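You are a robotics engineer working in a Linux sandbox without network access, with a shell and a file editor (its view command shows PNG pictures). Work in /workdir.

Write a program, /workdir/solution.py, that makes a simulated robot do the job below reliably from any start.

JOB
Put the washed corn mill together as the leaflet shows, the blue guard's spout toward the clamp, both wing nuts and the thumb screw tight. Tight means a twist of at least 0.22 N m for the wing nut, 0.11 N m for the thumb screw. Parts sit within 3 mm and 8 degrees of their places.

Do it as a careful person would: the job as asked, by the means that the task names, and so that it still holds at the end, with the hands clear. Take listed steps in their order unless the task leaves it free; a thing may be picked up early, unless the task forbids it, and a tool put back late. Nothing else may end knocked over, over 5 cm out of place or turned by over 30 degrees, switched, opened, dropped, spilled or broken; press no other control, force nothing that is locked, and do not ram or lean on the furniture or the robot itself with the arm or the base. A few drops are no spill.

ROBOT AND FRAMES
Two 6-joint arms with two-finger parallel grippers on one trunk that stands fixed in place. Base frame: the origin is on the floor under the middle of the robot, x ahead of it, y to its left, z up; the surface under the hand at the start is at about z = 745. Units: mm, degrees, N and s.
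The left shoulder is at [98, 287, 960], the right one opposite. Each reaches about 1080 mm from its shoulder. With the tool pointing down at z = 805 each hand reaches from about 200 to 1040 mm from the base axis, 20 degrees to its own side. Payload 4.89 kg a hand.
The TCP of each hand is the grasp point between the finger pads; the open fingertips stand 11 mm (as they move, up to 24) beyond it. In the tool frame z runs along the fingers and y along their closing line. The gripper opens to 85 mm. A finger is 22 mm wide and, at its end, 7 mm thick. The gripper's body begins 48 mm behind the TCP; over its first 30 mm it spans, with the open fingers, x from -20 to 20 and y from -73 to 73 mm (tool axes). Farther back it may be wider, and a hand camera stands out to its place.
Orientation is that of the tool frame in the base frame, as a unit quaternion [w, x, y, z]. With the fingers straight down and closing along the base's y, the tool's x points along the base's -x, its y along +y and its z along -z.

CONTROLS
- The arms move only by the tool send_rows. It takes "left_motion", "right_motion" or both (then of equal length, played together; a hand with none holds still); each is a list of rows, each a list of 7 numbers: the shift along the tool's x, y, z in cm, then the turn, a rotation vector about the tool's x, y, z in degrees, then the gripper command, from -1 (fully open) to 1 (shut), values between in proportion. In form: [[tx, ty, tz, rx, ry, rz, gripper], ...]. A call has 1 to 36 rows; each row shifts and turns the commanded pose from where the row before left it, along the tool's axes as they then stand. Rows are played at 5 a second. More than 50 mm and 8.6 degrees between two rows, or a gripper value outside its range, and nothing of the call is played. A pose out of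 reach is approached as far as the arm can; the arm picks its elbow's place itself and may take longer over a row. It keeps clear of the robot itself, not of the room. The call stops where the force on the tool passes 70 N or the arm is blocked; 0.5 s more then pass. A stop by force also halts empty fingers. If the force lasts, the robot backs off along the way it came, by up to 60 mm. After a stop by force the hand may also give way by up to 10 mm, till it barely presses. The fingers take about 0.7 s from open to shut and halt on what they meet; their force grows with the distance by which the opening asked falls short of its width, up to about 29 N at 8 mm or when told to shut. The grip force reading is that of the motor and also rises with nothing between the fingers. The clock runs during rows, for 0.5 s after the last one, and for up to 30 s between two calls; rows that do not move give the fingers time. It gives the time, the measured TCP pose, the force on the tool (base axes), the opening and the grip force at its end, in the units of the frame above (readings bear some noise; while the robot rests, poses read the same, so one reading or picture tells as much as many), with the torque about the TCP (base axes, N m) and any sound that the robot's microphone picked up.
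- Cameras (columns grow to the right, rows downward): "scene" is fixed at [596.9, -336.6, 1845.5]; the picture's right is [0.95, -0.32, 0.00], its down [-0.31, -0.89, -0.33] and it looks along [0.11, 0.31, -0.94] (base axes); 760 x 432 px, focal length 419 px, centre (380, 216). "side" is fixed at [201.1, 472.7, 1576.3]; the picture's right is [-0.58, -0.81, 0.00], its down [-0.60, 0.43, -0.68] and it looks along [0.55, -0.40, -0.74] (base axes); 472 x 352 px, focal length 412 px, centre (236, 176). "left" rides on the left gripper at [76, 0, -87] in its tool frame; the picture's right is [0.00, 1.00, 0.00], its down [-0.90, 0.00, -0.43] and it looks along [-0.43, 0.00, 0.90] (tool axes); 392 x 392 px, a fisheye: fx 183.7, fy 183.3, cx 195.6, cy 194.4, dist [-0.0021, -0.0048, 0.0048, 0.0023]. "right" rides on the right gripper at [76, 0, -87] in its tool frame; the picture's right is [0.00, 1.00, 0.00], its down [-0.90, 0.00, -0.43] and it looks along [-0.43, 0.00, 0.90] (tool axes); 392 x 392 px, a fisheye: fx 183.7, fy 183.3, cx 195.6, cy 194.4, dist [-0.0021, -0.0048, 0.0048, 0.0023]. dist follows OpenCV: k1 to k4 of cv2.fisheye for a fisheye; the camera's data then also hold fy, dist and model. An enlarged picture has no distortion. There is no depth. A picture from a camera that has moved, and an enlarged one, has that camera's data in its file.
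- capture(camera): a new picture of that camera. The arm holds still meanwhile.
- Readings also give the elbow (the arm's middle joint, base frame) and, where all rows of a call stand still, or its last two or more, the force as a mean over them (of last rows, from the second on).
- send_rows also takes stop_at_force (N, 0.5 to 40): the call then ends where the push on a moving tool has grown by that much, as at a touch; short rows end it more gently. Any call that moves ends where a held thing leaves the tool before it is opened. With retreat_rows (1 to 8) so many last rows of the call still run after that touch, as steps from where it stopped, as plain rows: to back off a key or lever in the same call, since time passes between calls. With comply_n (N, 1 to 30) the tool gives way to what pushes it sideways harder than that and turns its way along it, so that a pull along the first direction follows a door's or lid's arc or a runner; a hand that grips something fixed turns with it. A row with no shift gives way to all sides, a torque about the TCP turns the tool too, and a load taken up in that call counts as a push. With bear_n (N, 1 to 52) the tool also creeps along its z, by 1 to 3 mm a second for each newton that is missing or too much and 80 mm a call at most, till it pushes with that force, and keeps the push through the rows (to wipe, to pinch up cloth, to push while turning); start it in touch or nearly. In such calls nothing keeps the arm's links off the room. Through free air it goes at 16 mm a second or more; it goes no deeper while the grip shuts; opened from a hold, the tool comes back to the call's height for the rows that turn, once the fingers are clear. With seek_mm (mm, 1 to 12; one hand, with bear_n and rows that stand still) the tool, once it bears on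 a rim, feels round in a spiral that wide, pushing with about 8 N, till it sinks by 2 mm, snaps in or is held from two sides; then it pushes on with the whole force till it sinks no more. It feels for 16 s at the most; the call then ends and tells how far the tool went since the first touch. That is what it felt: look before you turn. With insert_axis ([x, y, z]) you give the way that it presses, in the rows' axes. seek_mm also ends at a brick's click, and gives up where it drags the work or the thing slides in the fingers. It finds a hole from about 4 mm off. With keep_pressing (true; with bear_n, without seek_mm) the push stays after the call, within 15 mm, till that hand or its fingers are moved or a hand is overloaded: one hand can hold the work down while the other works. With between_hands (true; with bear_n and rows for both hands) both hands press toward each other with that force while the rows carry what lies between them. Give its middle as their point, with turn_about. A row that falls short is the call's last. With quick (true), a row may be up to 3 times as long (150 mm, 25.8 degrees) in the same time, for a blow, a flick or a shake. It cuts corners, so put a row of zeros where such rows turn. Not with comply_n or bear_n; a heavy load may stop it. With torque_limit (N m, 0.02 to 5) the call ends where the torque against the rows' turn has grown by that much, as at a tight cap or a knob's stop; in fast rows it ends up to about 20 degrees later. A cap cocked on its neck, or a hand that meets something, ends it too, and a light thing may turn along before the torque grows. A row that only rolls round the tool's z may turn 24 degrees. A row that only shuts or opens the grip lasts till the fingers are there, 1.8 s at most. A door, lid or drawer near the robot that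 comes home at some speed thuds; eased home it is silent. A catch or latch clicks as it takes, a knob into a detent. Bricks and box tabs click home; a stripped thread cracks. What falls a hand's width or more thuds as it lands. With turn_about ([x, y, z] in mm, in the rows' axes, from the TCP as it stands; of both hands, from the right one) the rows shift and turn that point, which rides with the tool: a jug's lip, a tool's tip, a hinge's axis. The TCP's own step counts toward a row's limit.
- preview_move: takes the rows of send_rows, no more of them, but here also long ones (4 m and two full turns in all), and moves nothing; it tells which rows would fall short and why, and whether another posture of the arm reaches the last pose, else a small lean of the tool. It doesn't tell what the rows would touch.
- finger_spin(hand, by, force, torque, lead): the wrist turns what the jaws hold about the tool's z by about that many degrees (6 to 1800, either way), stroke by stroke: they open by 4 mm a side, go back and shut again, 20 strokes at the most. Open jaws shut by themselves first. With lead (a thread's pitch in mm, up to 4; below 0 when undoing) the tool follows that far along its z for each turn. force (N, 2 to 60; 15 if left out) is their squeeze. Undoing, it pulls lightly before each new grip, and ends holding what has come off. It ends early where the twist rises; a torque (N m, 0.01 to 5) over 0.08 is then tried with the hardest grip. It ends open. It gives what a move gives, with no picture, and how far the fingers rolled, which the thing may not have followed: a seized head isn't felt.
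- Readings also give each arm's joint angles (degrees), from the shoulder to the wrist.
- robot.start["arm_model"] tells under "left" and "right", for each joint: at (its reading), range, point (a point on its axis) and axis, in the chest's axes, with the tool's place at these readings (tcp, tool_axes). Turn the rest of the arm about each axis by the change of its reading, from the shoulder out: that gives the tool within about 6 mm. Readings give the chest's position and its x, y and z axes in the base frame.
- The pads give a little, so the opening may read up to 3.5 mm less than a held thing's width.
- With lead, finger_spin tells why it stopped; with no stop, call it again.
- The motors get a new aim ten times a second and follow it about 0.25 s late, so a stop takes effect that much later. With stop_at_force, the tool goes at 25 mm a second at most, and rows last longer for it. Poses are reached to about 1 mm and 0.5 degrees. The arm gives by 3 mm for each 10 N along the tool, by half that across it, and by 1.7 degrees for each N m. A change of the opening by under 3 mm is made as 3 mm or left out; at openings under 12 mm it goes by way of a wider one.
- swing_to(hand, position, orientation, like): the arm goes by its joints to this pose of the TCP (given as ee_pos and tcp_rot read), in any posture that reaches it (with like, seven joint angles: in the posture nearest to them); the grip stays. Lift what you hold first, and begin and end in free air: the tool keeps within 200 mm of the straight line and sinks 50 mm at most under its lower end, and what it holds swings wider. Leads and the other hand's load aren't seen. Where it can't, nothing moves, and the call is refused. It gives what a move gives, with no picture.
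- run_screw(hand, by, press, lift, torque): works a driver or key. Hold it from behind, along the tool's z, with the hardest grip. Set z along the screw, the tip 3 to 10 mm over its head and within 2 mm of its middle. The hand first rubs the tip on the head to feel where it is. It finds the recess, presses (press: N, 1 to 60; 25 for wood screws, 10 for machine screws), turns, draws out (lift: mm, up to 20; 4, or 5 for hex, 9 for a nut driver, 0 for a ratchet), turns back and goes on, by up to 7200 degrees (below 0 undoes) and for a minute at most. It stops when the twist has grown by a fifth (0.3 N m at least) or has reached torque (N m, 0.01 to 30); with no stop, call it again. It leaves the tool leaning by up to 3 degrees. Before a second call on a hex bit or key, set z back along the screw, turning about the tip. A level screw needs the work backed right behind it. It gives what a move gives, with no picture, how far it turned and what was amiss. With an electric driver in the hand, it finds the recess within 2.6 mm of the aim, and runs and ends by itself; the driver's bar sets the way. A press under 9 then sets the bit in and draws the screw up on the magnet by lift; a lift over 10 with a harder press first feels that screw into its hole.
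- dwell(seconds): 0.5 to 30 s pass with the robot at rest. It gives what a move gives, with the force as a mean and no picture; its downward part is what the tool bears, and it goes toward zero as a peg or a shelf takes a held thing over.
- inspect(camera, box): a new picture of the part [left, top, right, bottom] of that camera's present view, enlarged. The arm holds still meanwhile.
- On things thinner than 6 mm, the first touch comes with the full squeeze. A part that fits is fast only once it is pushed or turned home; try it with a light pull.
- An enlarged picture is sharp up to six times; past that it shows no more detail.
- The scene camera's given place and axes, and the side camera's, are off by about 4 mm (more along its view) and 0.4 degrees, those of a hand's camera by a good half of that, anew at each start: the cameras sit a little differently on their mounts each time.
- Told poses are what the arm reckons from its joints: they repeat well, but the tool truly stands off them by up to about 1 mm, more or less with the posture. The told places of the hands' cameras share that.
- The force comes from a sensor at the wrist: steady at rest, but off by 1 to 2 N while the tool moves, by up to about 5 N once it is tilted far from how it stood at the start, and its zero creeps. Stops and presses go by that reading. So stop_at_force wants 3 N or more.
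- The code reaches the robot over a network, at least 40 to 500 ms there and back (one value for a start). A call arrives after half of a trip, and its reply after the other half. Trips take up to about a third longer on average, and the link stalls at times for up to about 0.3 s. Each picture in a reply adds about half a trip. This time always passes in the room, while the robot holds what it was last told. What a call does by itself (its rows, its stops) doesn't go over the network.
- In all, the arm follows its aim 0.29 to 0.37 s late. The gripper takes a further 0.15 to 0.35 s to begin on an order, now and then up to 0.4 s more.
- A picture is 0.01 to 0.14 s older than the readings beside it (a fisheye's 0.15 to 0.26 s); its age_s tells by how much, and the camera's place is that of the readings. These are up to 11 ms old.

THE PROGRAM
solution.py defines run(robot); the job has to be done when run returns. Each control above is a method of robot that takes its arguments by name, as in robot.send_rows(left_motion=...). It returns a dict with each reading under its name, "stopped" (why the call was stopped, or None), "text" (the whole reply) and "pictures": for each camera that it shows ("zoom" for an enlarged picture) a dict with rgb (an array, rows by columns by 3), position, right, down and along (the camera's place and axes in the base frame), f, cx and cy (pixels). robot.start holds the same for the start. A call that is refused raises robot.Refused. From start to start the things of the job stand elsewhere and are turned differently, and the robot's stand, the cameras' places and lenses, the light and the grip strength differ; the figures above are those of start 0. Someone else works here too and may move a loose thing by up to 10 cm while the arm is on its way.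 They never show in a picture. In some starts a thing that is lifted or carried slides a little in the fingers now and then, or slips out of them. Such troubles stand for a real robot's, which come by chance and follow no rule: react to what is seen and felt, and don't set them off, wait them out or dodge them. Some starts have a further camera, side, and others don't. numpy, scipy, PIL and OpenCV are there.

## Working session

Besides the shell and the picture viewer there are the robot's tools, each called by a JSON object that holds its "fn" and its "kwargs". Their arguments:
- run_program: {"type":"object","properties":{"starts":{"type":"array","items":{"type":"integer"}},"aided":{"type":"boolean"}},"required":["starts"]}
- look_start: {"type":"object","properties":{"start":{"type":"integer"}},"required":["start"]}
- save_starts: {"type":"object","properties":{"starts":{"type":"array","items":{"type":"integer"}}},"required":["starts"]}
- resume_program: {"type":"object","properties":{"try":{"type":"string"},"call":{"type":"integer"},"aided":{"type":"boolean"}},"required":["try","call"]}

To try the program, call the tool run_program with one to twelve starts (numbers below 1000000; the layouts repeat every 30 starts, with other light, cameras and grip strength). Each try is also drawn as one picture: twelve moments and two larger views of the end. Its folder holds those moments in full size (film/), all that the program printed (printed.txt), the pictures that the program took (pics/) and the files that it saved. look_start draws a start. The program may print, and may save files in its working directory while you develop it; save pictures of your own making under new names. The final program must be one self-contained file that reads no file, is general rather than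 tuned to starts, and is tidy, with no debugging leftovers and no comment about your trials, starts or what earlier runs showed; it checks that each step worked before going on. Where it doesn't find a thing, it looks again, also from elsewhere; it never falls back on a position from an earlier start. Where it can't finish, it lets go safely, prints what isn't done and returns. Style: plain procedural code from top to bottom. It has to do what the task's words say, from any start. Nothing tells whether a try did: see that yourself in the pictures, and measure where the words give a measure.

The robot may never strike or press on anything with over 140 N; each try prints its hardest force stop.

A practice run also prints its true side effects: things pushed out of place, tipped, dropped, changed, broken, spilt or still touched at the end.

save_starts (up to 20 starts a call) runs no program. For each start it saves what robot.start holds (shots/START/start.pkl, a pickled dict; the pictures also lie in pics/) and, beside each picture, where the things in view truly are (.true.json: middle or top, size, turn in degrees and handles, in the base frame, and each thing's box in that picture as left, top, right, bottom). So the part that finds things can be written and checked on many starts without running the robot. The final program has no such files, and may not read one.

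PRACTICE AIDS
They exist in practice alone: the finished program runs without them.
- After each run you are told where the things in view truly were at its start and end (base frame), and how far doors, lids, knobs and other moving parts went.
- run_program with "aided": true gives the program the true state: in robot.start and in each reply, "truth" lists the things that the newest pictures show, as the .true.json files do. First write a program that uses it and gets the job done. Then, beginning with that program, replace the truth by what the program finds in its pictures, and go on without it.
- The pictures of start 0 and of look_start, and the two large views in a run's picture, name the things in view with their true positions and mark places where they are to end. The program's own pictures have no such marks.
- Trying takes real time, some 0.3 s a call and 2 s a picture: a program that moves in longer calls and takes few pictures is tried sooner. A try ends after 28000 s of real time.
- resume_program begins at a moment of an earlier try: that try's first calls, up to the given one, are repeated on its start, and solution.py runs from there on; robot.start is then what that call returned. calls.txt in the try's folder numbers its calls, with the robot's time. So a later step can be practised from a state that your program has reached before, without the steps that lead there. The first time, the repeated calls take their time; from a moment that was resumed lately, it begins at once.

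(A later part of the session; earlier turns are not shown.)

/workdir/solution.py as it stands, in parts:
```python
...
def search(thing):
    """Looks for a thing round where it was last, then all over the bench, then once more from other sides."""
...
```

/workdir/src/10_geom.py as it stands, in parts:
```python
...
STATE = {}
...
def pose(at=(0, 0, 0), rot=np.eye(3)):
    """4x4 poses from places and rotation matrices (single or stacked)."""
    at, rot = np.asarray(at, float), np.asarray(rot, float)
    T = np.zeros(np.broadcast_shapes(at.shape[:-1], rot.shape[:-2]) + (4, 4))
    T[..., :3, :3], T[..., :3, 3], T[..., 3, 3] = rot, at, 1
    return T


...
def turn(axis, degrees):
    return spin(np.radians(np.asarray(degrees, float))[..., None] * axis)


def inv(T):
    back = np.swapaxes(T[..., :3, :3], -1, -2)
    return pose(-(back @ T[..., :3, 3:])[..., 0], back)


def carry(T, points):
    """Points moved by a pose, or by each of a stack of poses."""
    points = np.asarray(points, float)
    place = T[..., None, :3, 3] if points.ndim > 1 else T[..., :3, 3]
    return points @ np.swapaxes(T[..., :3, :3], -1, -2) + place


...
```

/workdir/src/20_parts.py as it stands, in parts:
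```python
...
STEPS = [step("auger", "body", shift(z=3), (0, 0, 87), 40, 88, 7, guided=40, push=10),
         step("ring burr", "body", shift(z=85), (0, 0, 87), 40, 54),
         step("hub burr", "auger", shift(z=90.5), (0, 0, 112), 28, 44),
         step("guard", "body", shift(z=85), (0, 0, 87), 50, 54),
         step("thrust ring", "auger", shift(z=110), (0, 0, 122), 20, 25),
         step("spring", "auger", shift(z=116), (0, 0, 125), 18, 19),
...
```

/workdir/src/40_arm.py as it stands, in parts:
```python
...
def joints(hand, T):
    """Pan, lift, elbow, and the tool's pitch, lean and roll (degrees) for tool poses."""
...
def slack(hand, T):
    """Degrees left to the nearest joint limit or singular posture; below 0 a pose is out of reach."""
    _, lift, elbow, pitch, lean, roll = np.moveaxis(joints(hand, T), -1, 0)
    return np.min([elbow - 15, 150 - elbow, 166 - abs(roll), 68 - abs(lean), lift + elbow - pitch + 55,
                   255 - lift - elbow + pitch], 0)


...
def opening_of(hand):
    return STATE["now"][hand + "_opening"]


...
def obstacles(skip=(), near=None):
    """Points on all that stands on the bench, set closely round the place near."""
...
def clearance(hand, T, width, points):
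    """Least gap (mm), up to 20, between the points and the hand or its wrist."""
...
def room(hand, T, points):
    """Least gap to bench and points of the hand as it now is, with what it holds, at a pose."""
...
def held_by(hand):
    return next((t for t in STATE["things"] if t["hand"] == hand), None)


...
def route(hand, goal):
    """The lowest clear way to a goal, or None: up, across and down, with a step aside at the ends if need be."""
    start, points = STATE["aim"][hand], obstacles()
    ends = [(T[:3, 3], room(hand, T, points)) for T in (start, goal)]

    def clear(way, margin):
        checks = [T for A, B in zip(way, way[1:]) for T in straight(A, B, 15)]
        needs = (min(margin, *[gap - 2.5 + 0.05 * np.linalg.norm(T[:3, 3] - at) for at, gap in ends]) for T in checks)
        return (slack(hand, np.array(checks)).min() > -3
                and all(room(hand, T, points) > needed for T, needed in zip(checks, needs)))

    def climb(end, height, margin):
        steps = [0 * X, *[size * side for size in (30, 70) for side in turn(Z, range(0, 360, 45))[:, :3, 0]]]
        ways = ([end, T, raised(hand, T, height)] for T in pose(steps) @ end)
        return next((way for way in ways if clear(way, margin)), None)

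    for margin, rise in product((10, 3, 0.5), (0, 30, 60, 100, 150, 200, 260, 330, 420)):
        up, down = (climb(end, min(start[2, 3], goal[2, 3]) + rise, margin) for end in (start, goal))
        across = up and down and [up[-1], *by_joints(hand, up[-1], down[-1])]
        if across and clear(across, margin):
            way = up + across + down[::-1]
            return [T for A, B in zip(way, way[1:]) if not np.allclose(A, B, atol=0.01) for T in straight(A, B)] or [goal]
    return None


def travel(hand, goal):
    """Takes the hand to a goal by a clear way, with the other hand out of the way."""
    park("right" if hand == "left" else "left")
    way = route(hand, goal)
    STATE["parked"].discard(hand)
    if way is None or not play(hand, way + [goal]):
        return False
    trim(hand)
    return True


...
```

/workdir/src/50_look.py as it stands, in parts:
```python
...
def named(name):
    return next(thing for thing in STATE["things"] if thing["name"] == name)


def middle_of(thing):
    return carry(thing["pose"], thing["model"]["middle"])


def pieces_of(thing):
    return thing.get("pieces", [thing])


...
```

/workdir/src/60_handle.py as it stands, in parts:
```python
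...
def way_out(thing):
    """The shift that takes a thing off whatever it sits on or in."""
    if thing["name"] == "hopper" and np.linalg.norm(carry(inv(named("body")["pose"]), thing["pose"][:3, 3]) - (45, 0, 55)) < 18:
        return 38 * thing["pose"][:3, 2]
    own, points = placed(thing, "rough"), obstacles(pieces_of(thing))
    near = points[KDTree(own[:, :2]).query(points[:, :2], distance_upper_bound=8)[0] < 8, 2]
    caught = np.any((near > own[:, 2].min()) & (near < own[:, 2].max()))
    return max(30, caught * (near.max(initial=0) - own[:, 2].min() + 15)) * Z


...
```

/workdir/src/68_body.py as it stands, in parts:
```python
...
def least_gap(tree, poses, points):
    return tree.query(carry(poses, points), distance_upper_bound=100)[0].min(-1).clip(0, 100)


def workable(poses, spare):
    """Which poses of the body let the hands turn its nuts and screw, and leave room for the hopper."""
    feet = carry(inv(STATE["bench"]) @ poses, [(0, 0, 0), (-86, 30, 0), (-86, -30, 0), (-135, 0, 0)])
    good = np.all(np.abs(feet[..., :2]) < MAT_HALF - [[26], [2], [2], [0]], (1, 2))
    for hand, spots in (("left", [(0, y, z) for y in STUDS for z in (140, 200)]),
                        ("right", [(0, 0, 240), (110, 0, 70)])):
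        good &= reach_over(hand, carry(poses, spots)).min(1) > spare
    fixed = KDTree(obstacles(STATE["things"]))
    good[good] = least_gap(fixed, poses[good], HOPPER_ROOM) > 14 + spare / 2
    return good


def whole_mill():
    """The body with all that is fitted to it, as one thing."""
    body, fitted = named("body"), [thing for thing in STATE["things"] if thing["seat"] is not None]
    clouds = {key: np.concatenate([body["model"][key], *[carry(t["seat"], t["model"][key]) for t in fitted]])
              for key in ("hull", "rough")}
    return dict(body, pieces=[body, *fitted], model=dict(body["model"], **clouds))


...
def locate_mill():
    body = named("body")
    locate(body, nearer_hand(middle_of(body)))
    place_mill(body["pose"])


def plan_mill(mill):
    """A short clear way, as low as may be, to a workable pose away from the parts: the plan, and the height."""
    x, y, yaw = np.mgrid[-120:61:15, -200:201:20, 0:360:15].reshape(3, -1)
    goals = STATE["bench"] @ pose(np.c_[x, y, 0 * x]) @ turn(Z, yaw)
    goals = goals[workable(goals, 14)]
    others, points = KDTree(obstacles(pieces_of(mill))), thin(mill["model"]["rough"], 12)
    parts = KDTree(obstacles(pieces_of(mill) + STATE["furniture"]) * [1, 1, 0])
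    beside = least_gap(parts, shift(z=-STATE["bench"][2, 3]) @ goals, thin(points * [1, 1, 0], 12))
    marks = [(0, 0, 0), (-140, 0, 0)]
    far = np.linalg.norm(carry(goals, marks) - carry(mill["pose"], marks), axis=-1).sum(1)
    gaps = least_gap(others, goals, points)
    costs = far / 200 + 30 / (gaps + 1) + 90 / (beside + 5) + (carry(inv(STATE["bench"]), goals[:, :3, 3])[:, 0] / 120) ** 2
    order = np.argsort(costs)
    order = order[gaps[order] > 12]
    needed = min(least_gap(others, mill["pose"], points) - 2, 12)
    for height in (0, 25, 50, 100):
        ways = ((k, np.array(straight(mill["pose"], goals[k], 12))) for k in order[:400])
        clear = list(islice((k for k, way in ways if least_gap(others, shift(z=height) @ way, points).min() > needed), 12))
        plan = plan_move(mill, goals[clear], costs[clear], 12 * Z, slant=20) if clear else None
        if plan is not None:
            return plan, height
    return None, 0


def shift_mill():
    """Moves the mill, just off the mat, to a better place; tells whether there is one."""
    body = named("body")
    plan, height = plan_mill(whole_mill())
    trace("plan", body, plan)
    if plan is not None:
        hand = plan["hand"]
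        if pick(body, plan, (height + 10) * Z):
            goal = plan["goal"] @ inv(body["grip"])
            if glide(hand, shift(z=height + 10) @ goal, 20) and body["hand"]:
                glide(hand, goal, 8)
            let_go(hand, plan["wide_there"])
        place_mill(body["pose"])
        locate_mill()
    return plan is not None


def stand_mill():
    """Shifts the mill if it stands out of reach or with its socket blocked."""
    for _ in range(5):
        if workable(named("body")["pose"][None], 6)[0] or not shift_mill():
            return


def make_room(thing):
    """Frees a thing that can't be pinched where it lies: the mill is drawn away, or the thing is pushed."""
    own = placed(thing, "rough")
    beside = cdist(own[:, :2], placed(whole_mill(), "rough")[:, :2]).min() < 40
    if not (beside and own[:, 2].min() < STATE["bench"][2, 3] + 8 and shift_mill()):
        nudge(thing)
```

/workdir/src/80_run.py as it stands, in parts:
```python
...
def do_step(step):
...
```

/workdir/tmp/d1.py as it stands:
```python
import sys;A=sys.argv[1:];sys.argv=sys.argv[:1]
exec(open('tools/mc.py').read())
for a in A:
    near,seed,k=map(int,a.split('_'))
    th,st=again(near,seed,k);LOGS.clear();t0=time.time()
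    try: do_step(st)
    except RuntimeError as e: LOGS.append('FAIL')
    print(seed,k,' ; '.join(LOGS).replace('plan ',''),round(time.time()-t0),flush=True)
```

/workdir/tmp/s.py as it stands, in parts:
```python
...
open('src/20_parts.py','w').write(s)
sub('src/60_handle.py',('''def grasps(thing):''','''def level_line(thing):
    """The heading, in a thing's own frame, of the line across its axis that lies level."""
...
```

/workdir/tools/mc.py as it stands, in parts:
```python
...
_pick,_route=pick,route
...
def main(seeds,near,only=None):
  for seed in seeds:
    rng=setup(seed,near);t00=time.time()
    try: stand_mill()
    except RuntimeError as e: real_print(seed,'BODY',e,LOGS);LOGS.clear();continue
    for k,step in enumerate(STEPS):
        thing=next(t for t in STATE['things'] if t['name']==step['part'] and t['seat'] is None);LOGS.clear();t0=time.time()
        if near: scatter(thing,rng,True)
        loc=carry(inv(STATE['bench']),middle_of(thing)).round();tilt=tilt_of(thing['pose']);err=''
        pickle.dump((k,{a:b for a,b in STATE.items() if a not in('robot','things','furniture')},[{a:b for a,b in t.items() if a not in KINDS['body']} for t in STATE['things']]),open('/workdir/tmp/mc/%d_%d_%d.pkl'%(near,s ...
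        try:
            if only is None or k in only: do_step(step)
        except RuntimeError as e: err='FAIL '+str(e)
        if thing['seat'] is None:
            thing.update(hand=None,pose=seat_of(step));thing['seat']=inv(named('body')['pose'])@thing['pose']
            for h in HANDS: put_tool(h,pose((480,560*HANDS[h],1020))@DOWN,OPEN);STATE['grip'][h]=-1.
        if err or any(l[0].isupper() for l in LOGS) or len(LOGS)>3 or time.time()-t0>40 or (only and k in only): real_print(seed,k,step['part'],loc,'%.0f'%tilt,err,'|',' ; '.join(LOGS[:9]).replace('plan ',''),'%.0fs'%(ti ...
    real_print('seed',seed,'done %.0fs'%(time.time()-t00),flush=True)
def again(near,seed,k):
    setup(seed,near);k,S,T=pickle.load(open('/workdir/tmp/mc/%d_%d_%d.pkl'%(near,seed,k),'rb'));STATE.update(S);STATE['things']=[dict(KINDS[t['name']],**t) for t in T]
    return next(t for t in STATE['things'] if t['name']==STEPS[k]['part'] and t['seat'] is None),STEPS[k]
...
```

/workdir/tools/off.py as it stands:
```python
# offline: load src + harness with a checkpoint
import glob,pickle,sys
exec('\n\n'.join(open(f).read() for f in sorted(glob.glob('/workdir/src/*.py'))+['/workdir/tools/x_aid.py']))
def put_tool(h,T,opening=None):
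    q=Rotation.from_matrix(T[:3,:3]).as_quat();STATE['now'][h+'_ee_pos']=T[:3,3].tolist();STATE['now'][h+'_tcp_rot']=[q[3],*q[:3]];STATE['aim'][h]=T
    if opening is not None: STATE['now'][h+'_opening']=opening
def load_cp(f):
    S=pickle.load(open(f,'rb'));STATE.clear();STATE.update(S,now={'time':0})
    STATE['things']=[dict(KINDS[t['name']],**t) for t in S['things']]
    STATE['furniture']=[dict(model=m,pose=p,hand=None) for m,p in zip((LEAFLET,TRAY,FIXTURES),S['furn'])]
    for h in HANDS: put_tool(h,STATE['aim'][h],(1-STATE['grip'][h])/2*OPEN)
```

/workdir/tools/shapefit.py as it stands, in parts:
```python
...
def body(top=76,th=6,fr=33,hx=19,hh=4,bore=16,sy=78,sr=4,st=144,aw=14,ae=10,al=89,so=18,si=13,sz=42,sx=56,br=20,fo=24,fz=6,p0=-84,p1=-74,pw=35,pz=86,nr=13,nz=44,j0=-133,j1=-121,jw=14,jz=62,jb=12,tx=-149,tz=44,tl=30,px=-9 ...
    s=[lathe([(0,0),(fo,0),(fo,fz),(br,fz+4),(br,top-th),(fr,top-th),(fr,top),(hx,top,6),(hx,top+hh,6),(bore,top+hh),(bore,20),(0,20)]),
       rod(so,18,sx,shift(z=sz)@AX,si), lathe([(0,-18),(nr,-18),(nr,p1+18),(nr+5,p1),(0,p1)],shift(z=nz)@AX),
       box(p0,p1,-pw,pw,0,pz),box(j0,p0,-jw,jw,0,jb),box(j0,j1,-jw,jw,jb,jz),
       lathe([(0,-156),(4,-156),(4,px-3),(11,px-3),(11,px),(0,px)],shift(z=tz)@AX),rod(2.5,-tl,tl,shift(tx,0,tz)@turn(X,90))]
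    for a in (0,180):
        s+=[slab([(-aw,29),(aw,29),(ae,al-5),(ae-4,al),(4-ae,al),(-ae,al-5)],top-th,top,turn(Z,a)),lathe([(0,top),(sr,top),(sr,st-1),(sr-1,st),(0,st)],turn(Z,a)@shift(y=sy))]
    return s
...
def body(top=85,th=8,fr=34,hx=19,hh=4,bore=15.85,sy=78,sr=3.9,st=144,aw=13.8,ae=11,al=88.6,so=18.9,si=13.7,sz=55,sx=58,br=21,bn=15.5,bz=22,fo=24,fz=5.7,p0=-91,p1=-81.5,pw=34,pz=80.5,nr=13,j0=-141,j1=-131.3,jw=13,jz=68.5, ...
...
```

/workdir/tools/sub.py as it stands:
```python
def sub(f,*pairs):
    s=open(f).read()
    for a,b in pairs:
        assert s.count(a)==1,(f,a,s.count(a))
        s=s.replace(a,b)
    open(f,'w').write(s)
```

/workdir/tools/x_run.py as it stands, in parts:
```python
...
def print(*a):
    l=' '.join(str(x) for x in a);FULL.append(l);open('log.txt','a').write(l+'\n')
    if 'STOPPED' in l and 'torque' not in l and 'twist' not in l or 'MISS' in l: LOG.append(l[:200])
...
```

```bash
cd /workdir && pkill -f tools/mc.py; pkill -f tmp/d1.py; ./py - <<'E'
from sub import sub
sub('src/68_body.py',('def plan_mill(mill):','def plan_mill(mill, parts):'),
('away from the parts: the plan','away from some points: the plan'),
('''    parts = KDTree(obstacles(pieces_of(mill) + STATE["furniture"]) * [1, 1, 0])
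    beside = least_gap(parts, shift''','''    beside = least_gap(KDTree(parts * [1, 1, 0]), shift'''),
('def shift_mill():','def shift_mill(parts):'),
('''to a better place; tells''','''to a better place away from the points parts; tells'''),
('plan_mill(whole_mill())','plan_mill(whole_mill(), parts)'),
('''    for _ in range(5):
        if workable(named("body")["pose"][None], 6)[0] or not shift_mill():
''','''    body = named("body")
    for _ in range(5):
        if workable(body["pose"][None], 6)[0] or not shift_mill(obstacles([body, *STATE["furniture"]])):
'''),
('and shift_mill()):','and shift_mill(own)):'))
E
(timeout 570 ./py tmp/d1.py 1_21_4 1_21_9 1_21_10 1_21_1 1_20_15 0_6_3 1_21_15 > tmp/mc2.txt 2>&1 &) ; timeout 570 ./py tmp/d1.py 1_20_2 0_2_13 0_12_1 | cut -c1-400; sleep 150; cut -c1-400 tmp/mc2.txt
```

```text
20 2 None ; MILL left pick 0(-0) place 0 w 26 cost 6.0 ; left pick 0(0) place 0 w 26 cost 1.4 36
2 13 None ; NUDGE [-26.  46.   0.] ; None ; NUDGE [ 46. -27.   0.] ; None ; NUDGE None ; FAIL 2
12 1 None ; NUDGE None ; FAIL 1
21 4 None ; MILL right pick 0(0) place 0 w 26 cost 6.6 ; left pick 15(3) place 15 w 27 cost 4.2 39
21 9 None ; MILL left pick 0(-0) place 0 w 26 cost 6.9 ; left pick 5(0) place 68 w 14 cost 11.5 ; left pick 5(0) place 68 w 14 cost 8.0 ; None ; left pick 0(0) place 0 w 23 cost 1.0 17
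21 10 None ; MILL left pick 15(-3) place 15 w 26 cost 9.8 ; left pick 0(0) place 0 w 22 cost 1.6 15
21 1 left pick 15(3) place 15 w 47 cost 4.1 ; NOROUTE ; left pick 15(3) place 15 w 47 cost 2.2 ; NOROUTE ; left pick 15(3) place 15 w 47 cost 2.2 ; NOROUTE ; right pick 15(-3) place 15 w 47 cost 4.8 11
20 15 None ; MILL left pick 15(-3) place 15 w 26 cost 8.9 ; left pick 23(3) place 15 w 36 cost 4.8 19
6 3 right pick 30(5) place 30 w 61 cost 4.6 ; NOROUTE ; right pick 30(5) place 7 w 61 cost 2.7 ; None ; right pick 0(-0) place 0 w 61 cost 1.4 7
21 15 None ; MILL None ; NUDGE [26. 46.  0.] ; None ; MILL left pick 15(-3) place 15 w 26 cost 9.5 ; left pick 23(3) place 15 w 36 cost 3.6 49
```

```bash
cd /workdir && cat > tmp/d2.py <<'E'
import sys;A=sys.argv[1:];sys.argv=sys.argv[:1]
exec(open('tools/mc.py').read())
def route(h,g):
    w=_route(h,g)
    if w is None:
        P=obstacles();s=STATE['aim'][h];t=held_by(h)
        print('start room %.1f hand %.1f goal room %.1f'%(room(h,s,P),clearance(h,s,opening_of(h),P),room(h,g,P)),t and carry(inv(named('body')['pose']),middle_of(t)),slack(h,s),slack(h,g))
        for side in turn(Z, range(0, 360, 45))[:, :3, 0]:
            print([round(room(h,pose(side*d)@s,P)) for d in (15,30,45,70)],[round(room(h,pose(side*70+Z*d)@s,P)) for d in (15,30,45,70,100,150)])
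        raise RuntimeError
    return w
for a in A:
    near,seed,k=map(int,a.split('_'))
    th,st=again(near,seed,k);LOGS.clear()
    try: do_step(st)
    except RuntimeError as e: LOGS.append('FAIL')
E
timeout 570 ./py tmp/d2.py 1_21_1 0_6_3
```

```text
start room 5.2 hand 5.2 goal room 19.0 [-37.43  96.71  34.45] 7.567720502439272 25.59728785936884
[15, 14, 20, 20] [20, 20, 20, 20, 20, 20]
[4, -1, -8, 0] [9, 10, 10, 20, 20, 20]
[1, 3, -7, -11] [-3, -2, -2, 16, 20, 20]
[-2, -8, -13, -12] [-3, -3, -2, 0, 0, 20]
[-4, -12, -14, -21] [-20, -16, -8, -8, -1, 20]
[-4, -13, -15, -11] [-10, -7, -3, 4, 17, 20]
[2, -3, -6, 7] [7, 7, 12, 20, 20, 20]
[11, 15, 18, 20] [20, 20, 20, 20, 20, 20]
start room 5.1 hand 5.1 goal room 20.0 [ -16.04 -104.68   40.8 ] 15.575496885734438 28.956448764572116
[11, 17, 20, 20] [20, 20, 20, 20, 20, 20]
[3, 2, 2, 20] [20, 20, 20, 20, 20, 20]
[-2, -10, -14, -14] [-14, -14, -9, 4, 14, 20]
[-3, -13, -14, -12] [-7, -6, -4, 8, 8, 20]
[0, -10, -15, -14] [-14, -14, -10, -3, -3, 20]
[4, 0, -2, -8] [-2, -2, -2, -2, 15, 20]
[9, -3, -11, -6] [-3, -3, -1, 15, 20, 20]
[10, 10, 16, 20] [20, 20, 20, 20, 20, 20]
```

```bash
cd /workdir && cat > tmp/d2.py <<'E'
import sys;A=sys.argv[1:];sys.argv=sys.argv[:1]
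exec(open('tools/mc.py').read())
src=open('src/40_arm.py').read();src=src[src.index('def route('):src.index('def travel(')].replace('def route','def loud').replace("        if across and clear","        print(margin,rise,up and (up[1]-up[0])[:3,3],up and (up[2]-up[1])[:3,3],bool(down),across and [round(room(hand,T,points)) for T in across],across and slack(hand,np.array(across)).min())\n        if across and clear")
exec(src)
def route(h,g):
    w=_route(h,g)
    if w is None:
        loud(h,g);print(joints(h,STATE['aim'][h]))
        raise RuntimeError
    return w
for a in A:
    near,seed,k=map(int,a.split('_'))
    th,st=again(near,seed,k);LOGS.clear()
    try: do_step(st)
    except RuntimeError as e: LOGS.append('FAIL')
E
timeout 570 ./py tmp/d2.py 1_21_1 | cut -c1-200 | head -30
```

```text
10 0 [0. 0. 0.] [0. 0. 0.] True [5, 10, -2, 2, 4, 0, 19] 7.567720502439272
10 30 [0. 0. 0.] [ 0.  0. 30.] True [8, -1, -2, 2, 4, -1, 19] 4.44787750103815
10 60 None None True None None
10 100 None None True None None
10 150 None None True None None
10 200 None None True None None
10 260 None None True None None
10 330 None None True None None
10 420 None None True None None
3 0 [0. 0. 0.] [0. 0. 0.] True [5, 10, -2, 2, 4, 0, 19] 7.567720502439272
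3 30 [0. 0. 0.] [ 0.  0. 30.] True [8, -1, -2, 2, 4, -1, 19] 4.44787750103815
3 60 None None True None None
3 100 None None True None None
3 150 None None True None None
3 200 None None True None None
3 260 None None True None None
3 330 None None True None None
3 420 None None True None None
0.5 0 [0. 0. 0.] [0. 0. 0.] True [5, 10, -2, 2, 4, 0, 19] 7.567720502439272
0.5 30 [0. 0. 0.] [ 0.  0. 30.] True [8, -1, -2, 2, 4, -1, 19] 4.44787750103815
0.5 60 None None True None None
0.5 100 None None True None None
0.5 150 None None True None None
0.5 200 None None True None None
0.5 260 None None True None None
0.5 330 None None True None None
0.5 420 None None True None None
[-19.88  72.48  22.57   7.21 -13.19  61.01]
```

```bash
cd /workdir && ./py - <<'E'
from sub import sub
sub('src/60_handle.py',('''    caught = np.any((near > own[:, 2].min()) & (near < own[:, 2].max()))
    return max(30, caught * (near.max(initial=0) - own[:, 2].min() + 15)) * Z
''','''    if np.any((near > own[:, 2].min()) & (near < own[:, 2].max())):
        return max(30, near.max() - own[:, 2].min() + 15) * Z
    return np.clip(near[near > own[:, 2].max()].min(initial=np.inf) - own[:, 2].max() - 8, 5, 30) * Z
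'''))
sub('src/68_body.py',('MAT_HALF - [[26], [2], [2], [0]], (1, 2))','MAT_HALF - [[22], [-2], [-2], [-4]] - spare / 2, (1, 2))'),
('def stand_mill():','def stand_mill(spare):'),('workable(body["pose"][None], 6)','workable(body["pose"][None], spare)'))
sub('src/80_run.py',('    stand_mill()\n','    stand_mill(6 if step is STEPS[0] else 0)\n'))
sub('tools/mc.py',('try: stand_mill()','try: stand_mill(6)'))
E
timeout 300 ./py tmp/d1.py 1_21_1 0_6_3 0_0_0| cut -c1-300; ./py tools/build.py tools/x_aid.py tools/x_run.py; ./py tools/lint.py | grep -v "unused local"
```

```text
21 1 left pick 15(3) place 15 w 47 cost 4.1 ; NOROUTE ; left pick 15(3) place 15 w 47 cost 2.2 ; NOROUTE ; left pick 15(3) place 15 w 47 cost 2.2 ; NOROUTE ; right pick 15(-3) place 15 w 47 cost 4.8 11
6 3 right pick 30(5) place 30 w 61 cost 4.6 ; NOROUTE ; right pick 30(5) place 7 w 61 cost 2.7 ; None ; right pick 0(-0) place 0 w 61 cost 1.4 7
0 0 right pick 58(-5) place 45 w 11 cost 7.6 4
undefined SAVED in restore
unused globals ['begin_aided', 'get', 'run', 'txt']
long lines [873, 1027, 1296, 1318, 2012, 2015, 2017, 2019, 2023, 2029, 2032, 2034, 2040, 2042, 2048, 2056, 2069, 2087, 2098, 2126]
```

{"fn": "run_program", "kwargs": {"starts": [2,6,7,8,9,10]}}

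```text
start 2: the program ran to its end; ended at 1723 s after 853 calls; force stops 0; side effects: none; picture: runs/038_start2/film.png
truly, at the start (base frame, mm): mill body middle [864.0, -167.0, 826.0], turned 177.0 degrees; auger middle [718.0, -208.0, 768.0], turned -17.0 degrees; ring burr middle [861.0, 235.0, 758.0], turned 134.0 degrees; hub burr middle [670.0, 320.0, 763.0], turned 173.0 degrees; meal guard middle [851.0, 74.0, 765.0], turned 12.0 degrees; thrust ring middle [868.0, -509.0, 757.0], turned 39.0 degrees; mill spring middle [784.0, -501.0, 761.0], turned 20.0 degrees; thrust cup middle [1005.0, -394.0, 751.0], turned 129.0 degrees; mill yoke middle [959.0, 258.0, 779.0], turned -18.0 degrees; spacer sleeve middle [668.0, 249.0, 769.0], turned -159.0 degrees; fibre washer middle [705.0, 180.0, 766.0], turned -90.0 degrees; spacer sleeve middle [796.0, 349.0, 760.0], turned -11.0 degrees; fibre washer middle [705.0, 120.0, 766.0], turned -90.0 degrees; mill hopper middle [730.0, -329.0, 796.0], turned 90.0 degrees; wing nut middle [743.0, 234.0, 764.0], turned 16.0 degrees; wing nut middle [816.0, 164.0, 764.0], turned 178.0 degrees
truly, at the end (base frame, mm): mill body middle [792.0, -83.0, 826.0], turned 135.0 degrees; auger middle [758.0, -50.0, 824.0], turned 80.0 degrees; ring burr middle [759.0, -49.0, 843.0], turned 135.0 degrees; hub burr middle [758.0, -50.0, 857.0], turned 167.0 degrees; meal guard middle [767.0, -56.0, 850.0], turned 135.0 degrees; thrust ring middle [758.0, -49.0, 870.0], turned 125.0 degrees; mill spring middle [758.0, -49.0, 880.0], turned 80.0 degrees; thrust cup middle [759.0, -50.0, 893.0], turned -11.0 degrees; mill yoke middle [759.0, -50.0, 894.0], turned -45.0 degrees; spacer sleeve middle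 [703.0, -105.0, 854.0], turned 164.0 degrees; fibre washer middle [813.0, 5.0, 881.0], turned -109.0 degrees; spacer sleeve middle [813.0, 6.0, 854.0], turned -42.0 degrees; fibre washer middle [704.0, -105.0, 881.0], turned -108.0 degrees; mill hopper middle [701.0, 8.0, 807.0], turned 2.0 degrees; wing nut middle [813.0, 6.0, 893.0], turned -38.0 degrees; wing nut middle [703.0, -105.0, 893.0], turned 128.0 degrees
fitted 16 picks [1, 1, 1, 1, 1, 1, 1, 1, 1, 1, 2, 1, 1, 1, 1, 1, 1] t 1723.0 calls 853 cpu 345 wall 1905 in calls {'send_rows': 1147, 'inspect': 139, 'capture': 1}

start 6: the program ran to its end; ended at 1639 s after 838 calls; force stops 0; side effects: none; picture: runs/038_start6/film.png
truly, at the start (base frame, mm): mill body middle [865.0, -52.0, 826.0], turned -90.0 degrees; auger middle [1016.0, -344.0, 768.0], turned 148.0 degrees; ring burr middle [842.0, 322.0, 758.0], turned -30.0 degrees; hub burr middle [746.0, 344.0, 763.0], turned -175.0 degrees; meal guard middle [840.0, 149.0, 765.0], turned -104.0 degrees; thrust ring middle [782.0, -435.0, 757.0], turned -147.0 degrees; mill spring middle [873.0, -416.0, 761.0], turned -177.0 degrees; thrust cup middle [800.0, -239.0, 760.0], turned -103.0 degrees; mill yoke middle [980.0, 220.0, 779.0], turned 0.0 degrees; spacer sleeve middle [779.0, 273.0, 769.0], turned 8.0 degrees; fibre washer middle [755.0, 180.0, 766.0], turned -90.0 degrees; spacer sleeve middle [719.0, -72.0, 769.0], turned 57.0 degrees; fibre washer middle [755.0, 120.0, 766.0], turned -90.0 degrees; mill hopper middle [780.0, -329.0, 796.0], turned 90.0 degrees; wing nut middle [919.0, 232.0, 764.0], turned 79.0 degrees; wing nut middle [1054.0, 201.0, 755.0], turned -163.0 degrees
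truly, at the end (base frame, mm): mill body middle [844.0, -34.0, 826.0], turned 150.0 degrees; auger middle [803.0, -10.0, 824.0], turned 101.0 degrees; ring burr middle [802.0, -11.0, 843.0], turned -30.0 degrees; hub burr middle [803.0, -10.0, 857.0], turned 99.0 degrees; meal guard middle [811.0, -15.0, 850.0], turned 150.0 degrees; thrust ring middle [802.0, -10.0, 870.0], turned -85.0 degrees; mill spring middle [801.0, -10.0, 880.0], turned -145.0 degrees; thrust cup middle [803.0, -11.0, 893.0], turned -117.0 degrees; mill yoke middle [802.0, -11.0, 894.0], turned -29.0 degrees; spacer sleeve middle [763.0, -78.0, 854.0], turned -19.0 degrees; fibre washer middle [764.0, -79.0, 881.0], turned -106.0 degrees; spacer sleeve middle [841.0, 57.0, 854.0], turned 42.0 degrees; fibre washer middle [841.0, 57.0, 881.0], turned -95.0 degrees; mill hopper middle [732.0, 29.0, 807.0], turned 38.0 degrees; wing nut middle [841.0, 57.0, 893.0], turned -36.0 degrees; wing nut middle [764.0, -79.0, 893.0], turned 159.0 degrees
   call 383 STOPPED stopped in row 2 (left hand): the held thing left the tool; the commanded pose is now the measured one
fitted 16 picks [1, 1, 1, 2, 1, 1, 1, 1, 1, 1, 1, 1, 2, 1, 1, 1, 1] t 1638.6 calls 838 cpu 316 wall 1836 in calls {'send_rows': 1106, 'inspect': 139, 'capture': 1}

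start 7: the program ran to its end; ended at 1627 s after 827 calls; force stops 0; side effects: none; picture: runs/038_start7/film.png
truly, at the start (base frame, mm): mill body middle [786.0, -20.0, 826.0], turned 133.0 degrees; auger middle [691.0, -310.0, 768.0], turned -141.0 degrees; ring burr middle [785.0, 400.0, 758.0], turned -90.0 degrees; hub burr middle [785.0, 310.0, 763.0], turned -90.0 degrees; meal guard middle [830.0, 185.0, 765.0], turned 81.0 degrees; thrust ring middle [821.0, -414.0, 757.0], turned -106.0 degrees; mill spring middle [836.0, -312.0, 761.0], turned -74.0 degrees; thrust cup middle [1034.0, -293.0, 751.0], turned -175.0 degrees; mill yoke middle [968.0, 354.0, 777.0], turned 106.0 degrees; spacer sleeve middle [668.0, 338.0, 769.0], turned 168.0 degrees; fibre washer middle [705.0, 280.0, 766.0], turned -90.0 degrees; spacer sleeve middle [676.0, 391.0, 769.0], turned -83.0 degrees; fibre washer middle [705.0, 220.0, 766.0], turned -90.0 degrees; mill hopper middle [730.0, -229.0, 796.0], turned 90.0 degrees; wing nut middle [895.0, 450.0, 759.0], turned -88.0 degrees; wing nut middle [867.0, 265.0, 764.0], turned 28.0 degrees
truly, at the end (base frame, mm): mill body middle [784.0, -22.0, 826.0], turned 128.0 degrees; auger middle [753.0, 16.0, 824.0], turned 113.0 degrees; ring burr middle [754.0, 16.0, 843.0], turned -111.0 degrees; hub burr middle [753.0, 16.0, 857.0], turned -159.0 degrees; meal guard middle [760.0, 8.0, 850.0], turned 127.0 degrees; thrust ring middle [754.0, 15.0, 870.0], turned -48.0 degrees; mill spring middle [753.0, 15.0, 880.0], turned -45.0 degrees; thrust cup middle [754.0, 16.0, 893.0], turned -163.0 degrees; mill yoke middle [754.0, 16.0, 894.0], turned 129.0 degrees; spacer sleeve middle [816.0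, 64.0, 854.0], turned 135.0 degrees; fibre washer middle [693.0, -32.0, 881.0], turned -127.0 degrees; spacer sleeve middle [693.0, -33.0, 854.0], turned -126.0 degrees; fibre washer middle [815.0, 65.0, 881.0], turned -105.0 degrees; mill hopper middle [704.0, 79.0, 807.0], turned -30.0 degrees; wing nut middle [815.0, 64.0, 893.0], turned 136.0 degrees; wing nut middle [693.0, -33.0, 893.0], turned -43.0 degrees
fitted 16 picks [0, 1, 1, 1, 1, 1, 1, 2, 1, 1, 1, 1, 1, 1, 1, 1, 1] t 1627.0 calls 827 cpu 287 wall 1767 in calls {'send_rows': 1078, 'inspect': 134, 'capture': 1}

start 8: the program ran to its end; ended at 1508 s after 885 calls; force stops 0; side effects: none; picture: runs/038_start8/film.png
truly, at the start (base frame, mm): mill body middle [813.0, -16.0, 826.0], turned 8.0 degrees; auger middle [952.0, -363.0, 769.0], turned -135.0 degrees; ring burr middle [738.0, 381.0, 758.0], turned -99.0 degrees; hub burr middle [785.0, 310.0, 763.0], turned -90.0 degrees; meal guard middle [881.0, 225.0, 765.0], turned 1.0 degrees; thrust ring middle [825.0, -414.0, 757.0], turned -22.0 degrees; mill spring middle [778.0, -358.0, 761.0], turned -154.0 degrees; thrust cup middle [658.0, -126.0, 758.0], turned -98.0 degrees; mill yoke middle [963.0, 410.0, 777.0], turned 46.0 degrees; spacer sleeve middle [670.0, 373.0, 769.0], turned 162.0 degrees; fibre washer middle [705.0, 280.0, 766.0], turned -90.0 degrees; spacer sleeve middle [804.0, 467.0, 753.0], turned 179.0 degrees; fibre washer middle [705.0, 220.0, 766.0], turned -90.0 degrees; mill hopper middle [730.0, -229.0, 796.0], turned 90.0 degrees; wing nut middle [856.0, 311.0, 764.0], turned -120.0 degrees; wing nut middle [1004.0, 257.0, 755.0], turned -102.0 degrees
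truly, at the end (base frame, mm): mill body middle [751.0, 45.0, 826.0], turned -44.0 degrees; auger middle [785.0, 13.0, 824.0], turned 106.0 degrees; ring burr middle [786.0, 12.0, 843.0], turned -104.0 degrees; hub burr middle [786.0, 13.0, 857.0], turned -77.0 degrees; meal guard middle [779.0, 19.0, 850.0], turned -44.0 degrees; thrust ring middle [786.0, 13.0, 870.0], turned 44.0 degrees; mill spring middle [786.0, 12.0, 880.0], turned -143.0 degrees; thrust cup middle [785.0, 12.0, 893.0], turned -89.0 degrees; mill yoke middle [786.0, 12.0, 894.0], turned -44.0 degrees; spacer sleeve middle [840.0, 69.0, 854.0], turned 136.0 degrees; fibre washer middle [732.0, -44.0, 881.0], turned -121.0 degrees; spacer sleeve middle [731.0, -44.0, 854.0], turned 136.0 degrees; fibre washer middle [839.0, 68.0, 881.0], turned -89.0 degrees; mill hopper middle [844.0, -43.0, 807.0], turned 61.0 degrees; wing nut middle [839.0, 69.0, 893.0], turned 142.0 degrees; wing nut middle [732.0, -44.0, 893.0], turned -156.0 degrees
fitted 16 picks [1, 1, 1, 1, 1, 1, 1, 2, 1, 1, 1, 1, 1, 1, 1, 1, 1] t 1508.0 calls 885 cpu 256 wall 1732 in calls {'send_rows': 1119, 'inspect': 121, 'capture': 1}

start 9: the program ran to its end; ended at 1650 s after 818 calls; force stops 0; side effects: none; picture: runs/038_start9/film.png
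truly, at the start (base frame, mm): mill body middle [836.0, -21.0, 826.0], turned -1.0 degrees; auger middle [827.0, -159.0, 769.0], turned 107.0 degrees; ring burr middle [902.0, 385.0, 758.0], turned -49.0 degrees; hub burr middle [884.0, 271.0, 763.0], turned -89.0 degrees; meal guard middle [896.0, 177.0, 765.0], turned -179.0 degrees; thrust ring middle [1017.0, -357.0, 757.0], turned 140.0 degrees; mill spring middle [963.0, -390.0, 761.0], turned -28.0 degrees; thrust cup middle [1067.0, -337.0, 760.0], turned 158.0 degrees; mill yoke middle [1048.0, 377.0, 779.0], turned -13.0 degrees; spacer sleeve middle [828.0, 398.0, 769.0], turned -30.0 degrees; fibre washer middle [804.0, 240.0, 766.0], turned -89.0 degrees; spacer sleeve middle [831.0, 340.0, 769.0], turned 156.0 degrees; fibre washer middle [805.0, 180.0, 766.0], turned -89.0 degrees; mill hopper middle [837.0, -269.0, 796.0], turned 91.0 degrees; wing nut middle [961.0, 348.0, 764.0], turned -89.0 degrees; wing nut middle [940.0, 244.0, 764.0], turned 76.0 degrees
truly, at the end (base frame, mm): mill body middle [842.0, -34.0, 826.0], turned 151.0 degrees; auger middle [801.0, -11.0, 824.0], turned 150.0 degrees; ring burr middle [800.0, -11.0, 843.0], turned -91.0 degrees; hub burr middle [801.0, -12.0, 857.0], turned -118.0 degrees; meal guard middle [809.0, -16.0, 850.0], turned 151.0 degrees; thrust ring middle [800.0, -12.0, 870.0], turned 163.0 degrees; mill spring middle [800.0, -12.0, 880.0], turned -9.0 degrees; thrust cup middle [800.0, -11.0, 893.0], turned 178.0 degrees; mill yoke middle [800.0, -11.0, 894.0], turned -28.0 degrees; spacer sleeve middle [763.0, -79.0, 854.0], turned -46.0 degrees; fibre washer middle [763.0, -79.0, 881.0], turned -113.0 degrees; spacer sleeve middle [837.0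, 57.0, 854.0], turned 153.0 degrees; mill hopper middle [729.0, 28.0, 807.0], turned 37.0 degrees; wing nut middle [763.0, -80.0, 893.0], turned 127.0 degrees; wing nut middle [838.0, 57.0, 893.0], turned -36.0 degrees; thumb screw middle [800.0, -11.0, 925.0], turned 111.0 degrees
fitted 16 picks [1, 1, 1, 1, 1, 1, 1, 1, 1, 1, 1, 1, 1, 1, 1, 1, 1] t 1649.5 calls 818 cpu 270 wall 1776 in calls {'send_rows': 1115, 'inspect': 144, 'capture': 1}

start 10: the program ran to its end; ended at 1787 s after 838 calls; force stops 0; side effects: none; picture: runs/038_start10/film.png
truly, at the start (base frame, mm): mill body middle [815.0, -2.0, 826.0], turned -90.0 degrees; auger middle [686.0, -94.0, 769.0], turned 158.0 degrees; ring burr middle [757.0, 375.0, 758.0], turned 1.0 degrees; hub burr middle [785.0, 293.0, 763.0], turned -13.0 degrees; meal guard middle [795.0, 165.0, 765.0], turned -180.0 degrees; thrust ring middle [855.0, -451.0, 757.0], turned -113.0 degrees; mill spring middle [760.0, -427.0, 761.0], turned 153.0 degrees; thrust cup middle [1023.0, -309.0, 751.0], turned 34.0 degrees; mill yoke middle [977.0, 286.0, 777.0], turned 117.0 degrees; spacer sleeve middle [885.0, 415.0, 753.0], turned -1.0 degrees; fibre washer middle [705.0, 230.0, 766.0], turned -90.0 degrees; spacer sleeve middle [688.0, 411.0, 753.0], turned -3.0 degrees; fibre washer middle [705.0, 170.0, 766.0], turned -90.0 degrees; mill hopper middle [730.0, -279.0, 796.0], turned 90.0 degrees; wing nut middle [813.0, 372.0, 764.0], turned -1.0 degrees; wing nut middle [922.0, 146.0, 764.0], turned 95.0 degrees
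truly, at the end (base frame, mm): mill body middle [842.0, -47.0, 826.0], turned 148.0 degrees; auger middle [801.0, -22.0, 824.0], turned 100.0 degrees; ring burr middle [802.0, -22.0, 843.0], turned -33.0 degrees; hub burr middle [801.0, -22.0, 857.0], turned -82.0 degrees; meal guard middle [809.0, -28.0, 850.0], turned 148.0 degrees; thrust ring middle [801.0, -22.0, 870.0], turned -40.0 degrees; mill spring middle [800.0, -24.0, 880.0], turned -171.0 degrees; thrust cup middle [801.0, -23.0, 893.0], turned 57.0 degrees; mill yoke middle [802.0, -21.0, 894.0], turned 148.0 degrees; spacer sleeve middle [760.0, -88.0, 854.0], turned -130.0 degrees; fibre washer middle [759.0, -88.0, 881.0], turned -112.0 degrees; spacer sleeve middle [843.0, 44.0, 854.0], turned -135.0 degrees; fibre washer middle [843.0, 44.0, 881.0], turned -98.0 degrees; mill hopper middle [733.0, 21.0, 807.0], turned 14.0 degrees; wing nut middle [760.0, -88.0, 893.0], turned -54.0 degrees; wing nut middle [843.0, 44.0, 893.0], turned 143.0 degrees
fitted 16 picks [1, 1, 1, 1, 1, 1, 1, 1, 1, 1, 1, 1, 1, 1, 2, 1, 1] t 1787.2 calls 838 cpu 245 wall 1843 in calls {'send_rows': 1202, 'inspect': 150, 'capture': 1}
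```

```bash
cd /workdir && cat > tools/odd.py <<'E'
import sys,glob,re
for d in sorted(glob.glob('/workdir/runs/%s*'%sys.argv[1])):
    try: L=open(d+'/log.txt').read().split('\n')
    except OSError: continue
    print('==',d.split('/')[-1]);cp='';tw=[]
    for l in L:
        l=re.sub(r'\s+',' ',l).strip().replace('[ ','[')
        if l.startswith('CHECKPOINT'): cp=l.split()[1];continue
        m=re.search(r'share ([\d.]+)',l);odd=False
        if ' tight ' in l:
            v=re.search(r'\[(.*)\]',l);tw.append('%s:%s'%(l.split()[2]+'/'+l.split()[3],v[1].split()[-1] if v else '?'))
        if m and ' option ' not in l and float(m[1])<(.35 if ' centre ' in l else .46): odd=True
        if re.search(r'probe [1-9]|missed|nudge|MISS|held thing left|Error',l): odd=True
        if 'STOPPED' in l and 'torque' not in l and 'twist' not in l: odd=True
        s=re.search(r'slid \[(.*?)\] \[(.*?)\] ([\d.]+) True',l)
        if s and (max(abs(float(x)) for x in s[1].split())>2.5 or float(s[3])<.4): odd=True
        c=re.search(r'check .* off \[(.*?)\] yaw \S+ tilt (\S+)',l)
        if c and (max(abs(float(x)) for x in c[1].split())>2.1 or float(c[2])>5.5): odd=True
        c=re.search(r' mill \[(.*?)\] \[(.*?)\]',l)
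        if c and max(abs(float(x)) for x in (c[1]+' '+c[2]).split())>2.5: odd=True
        if odd: print(' ',cp,l[:150])
    print('  tight',*tw)
E
./py tools/odd.py 038; cp solution.py tmp/sol_038.py
```

```text
== 038_start10
  07 750.0 probe 1 height 59.2 [746.0, -87.1, 925.6] F [-1.3, 1.1, -0.6] M [-0.16, -0.24, -0.06] open 16.4 |
  07 758.6 probe 2 height 38.5 [750.4, -87.3, 905.0] F [-1.9, 2.3, -0.8] M [-0.13, -0.15, -0.05] open 16.4 |
  07 765.4 probe 3 height 59.1 [746.6, -87.1, 925.5] F [-1.6, 1.0, -0.8] M [-0.16, -0.29, -0.04] open 16.4 |
  07 771.7 probe 4 height 58.2 [751.4, -87.7, 924.7] F [-0.9, 0.8, -0.9] M [-0.12, -0.11, -0.04] open 16.4 |
  07 781.0 probe 5 height 38.8 [749.6, -88.2, 905.2] F [0.2, 4.7, 0.8] M [-0.11, -0.29, -0.02] open 16.4 |
  07 790.5 probe 6 height 19.1 [749.8, -87.7, 885.6] F [-0.2, 2.9, -1.9] M [-0.04, -0.28, 0.01] open 16.4 |
  14 1701.7 mill [-0.23 -1.27 0. ] [0. 0. -3.1] 1012 0.49
  tight 12/13:0.42 12/13:0.36 11/11:0.4
== 038_start2
  08 808.2 probe 1 height 57.3 [809.0, 5.6, 933.0] F [-0.5, 0.2, 0.3] M [-0.05, -0.08, 0.01] open 16.8 |
  08 816.6 probe 2 height 19.4 [811.4, 5.1, 895.1] F [-0.5, -0.3, -0.1] M [0.03, -0.09, 0.01] open 16.8 |
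  09 868.9 probe 1 height 30.1 [756.1, -50.9, 960.1] F [0.0, -0.8, -2.5] M [0.1, 0.0, 0.04] open 24.8 |
  09 878.4 probe 2 height 1.2 [754.3, -54.5, 931.2] F [0.0, -0.2, -1.9] M [0.0, 0.03, 0.04] open 24.8 |
  13 1249.8 probe 1 height 0.3 [812.3, 5.1, 914.6] F [-0.7, 0.3, 0.2] M [-0.03, -0.1, -0.02] open 17.9 |
  14 1476.2 probe 1 height -0.8 [735.3, -51.3, 945.6] F [5.3, 1.2, 2.1] M [-0.11, 0.67, -0.46] open 32.0 |
  tight 12/13:0.41 12/13:0.45 11/11:0.21
== 038_start6
  08 call 383 STOPPED stopped in row 2 (left hand): the held thing left the tool; the commanded pose is now the measured one
  15 1594.3 probe 1 height 21.0 [723.9, 32.7, 820.8] F [-1.5, -0.5, -0.3] M [0.0, -0.23, -0.03] open 35.7 |
  15 1599.9 probe 2 height 22.8 [722.5, 33.9, 819.5] F [-1.2, 0.4, -0.1] M [-0.07, -0.19, 0.0] open 35.7 |
  15 1606.7 probe 3 height 0.5 [741.7, 22.6, 821.6] F [-2.1, 1.4, -2.6] M [-0.02, -0.13, 0.04] open 35.7 |
  tight 12/13:0.37 12/13:0.37 11/11:0.21
== 038_start7
  05 519.8 slid [-2.62 0.03 2.12] [-0.01 2.66 -0.04] 0.62 True
  08 680.0 probe 1 height 57.4 [805.2, 68.9, 930.8] F [0.5, -0.1, 0.9] M [0.02, 0.09, 0.03] open 16.7 |
  08 688.4 probe 2 height 19.4 [809.1, 68.7, 892.8] F [0.2, -0.7, 0.7] M [0.13, 0.1, 0.03] open 16.7 |
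  12 1016.1 missed 7.8
  14 1538.4 mill [-1.02 -0.87 0. ] [0. 0. -3.7] 949 0.51
  tight 0/0:0.39 12/13:0.39 11/11:0.41
== 038_start8
  07 579.7 probe 1 height 58.5 [835.5, 71.0, 931.6] F [1.4, -0.1, 0.5] M [0.03, 0.23, -0.02] open 16.7 |
  07 587.5 probe 2 height 19.6 [838.7, 69.1, 892.7] F [0.8, 0.6, -0.9] M [-0.08, 0.13, -0.01] open 16.7 |
  08 637.2 probe 1 height 20.5 [719.9, -40.7, 886.3] F [2.1, 3.6, -0.5] M [0.05, 0.07, -0.03] open 16.5 |
  09 686.3 probe 1 height 3.4 [787.9, 14.7, 932.9] F [2.5, 2.8, -3.0] M [0.04, 0.09, -0.02] open 24.9 |
  09 694.4 probe 2 height 4.2 [789.6, 16.1, 933.6] F [-0.1, 0.0, -3.6] M [-0.04, 0.13, -0.03] open 24.9 |
  09 702.4 probe 3 height 7.7 [789.5, 15.9, 937.2] F [1.1, 3.2, -2.5] M [0.01, 0.14, -0.09] open 24.9 |
  09 707.3 probe 4 height 30.6 [788.0, 14.2, 960.0] F [0.6, -0.4, -3.3] M [0.05, 0.12, -0.06] open 24.9 |
  09 712.0 probe 5 height 31.5 [787.0, 12.8, 961.7] F [0.7, 0.0, -4.0] M [-0.02, 0.15, -0.05] open 24.9 |
  09 716.6 probe 6 height 30.2 [790.3, 17.6, 960.4] F [-0.7, -0.7, -1.2] M [-0.04, 0.12, -0.02] open 24.9 |
  09 721.3 probe 7 height 29.9 [790.6, 15.1, 960.1] F [-0.3, 0.1, -3.1] M [0.02, 0.34, -0.07] open 24.9 |
  09 729.5 probe 8 height 2.3 [788.7, 15.8, 932.5] F [1.3, 0.3, -3.6] M [-0.05, 0.23, -0.06] open 24.9 |
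  15 1461.1 probe 1 height 22.2 [850.3, -51.5, 820.8] F [-0.8, -2.8, 0.3] M [-0.05, -0.01, 0.05] open 35.6 |
  15 1465.8 probe 2 height 25.6 [853.7, -52.9, 817.4] F [0.5, -0.5, -1.5] M [0.08, 0.05, 0.0] open 35.6 |
  15 1473.3 probe 3 height 0.7 [834.4, -37.0, 821.6] F [0.3, -0.7, -3.1] M [0.0, 0.03, -0.02] open 35.6 |
  tight 12/13:0.38 12/13:0.41 12/11:0.2
== 038_start9
  08 717.7 probe 1 height 56.5 [831.0, 57.4, 930.0] F [-1.0, -0.6, 1.0] M [0.08, -0.17, 0.01] open 16.8 |
  08 726.5 probe 2 height 20.4 [834.5, 56.9, 893.9] F [2.9, -1.2, 1.5] M [0.08, -0.1, 0.01] open 16.8 |
  13 1303.0 missed 7.5
  14 1394.7 slid [2.06 -0.12 -2.57] [-0.03 -0.13 0.05] 0.70 True
  tight 12/13:0.46 0/0:0.43 11/11:0.41
```

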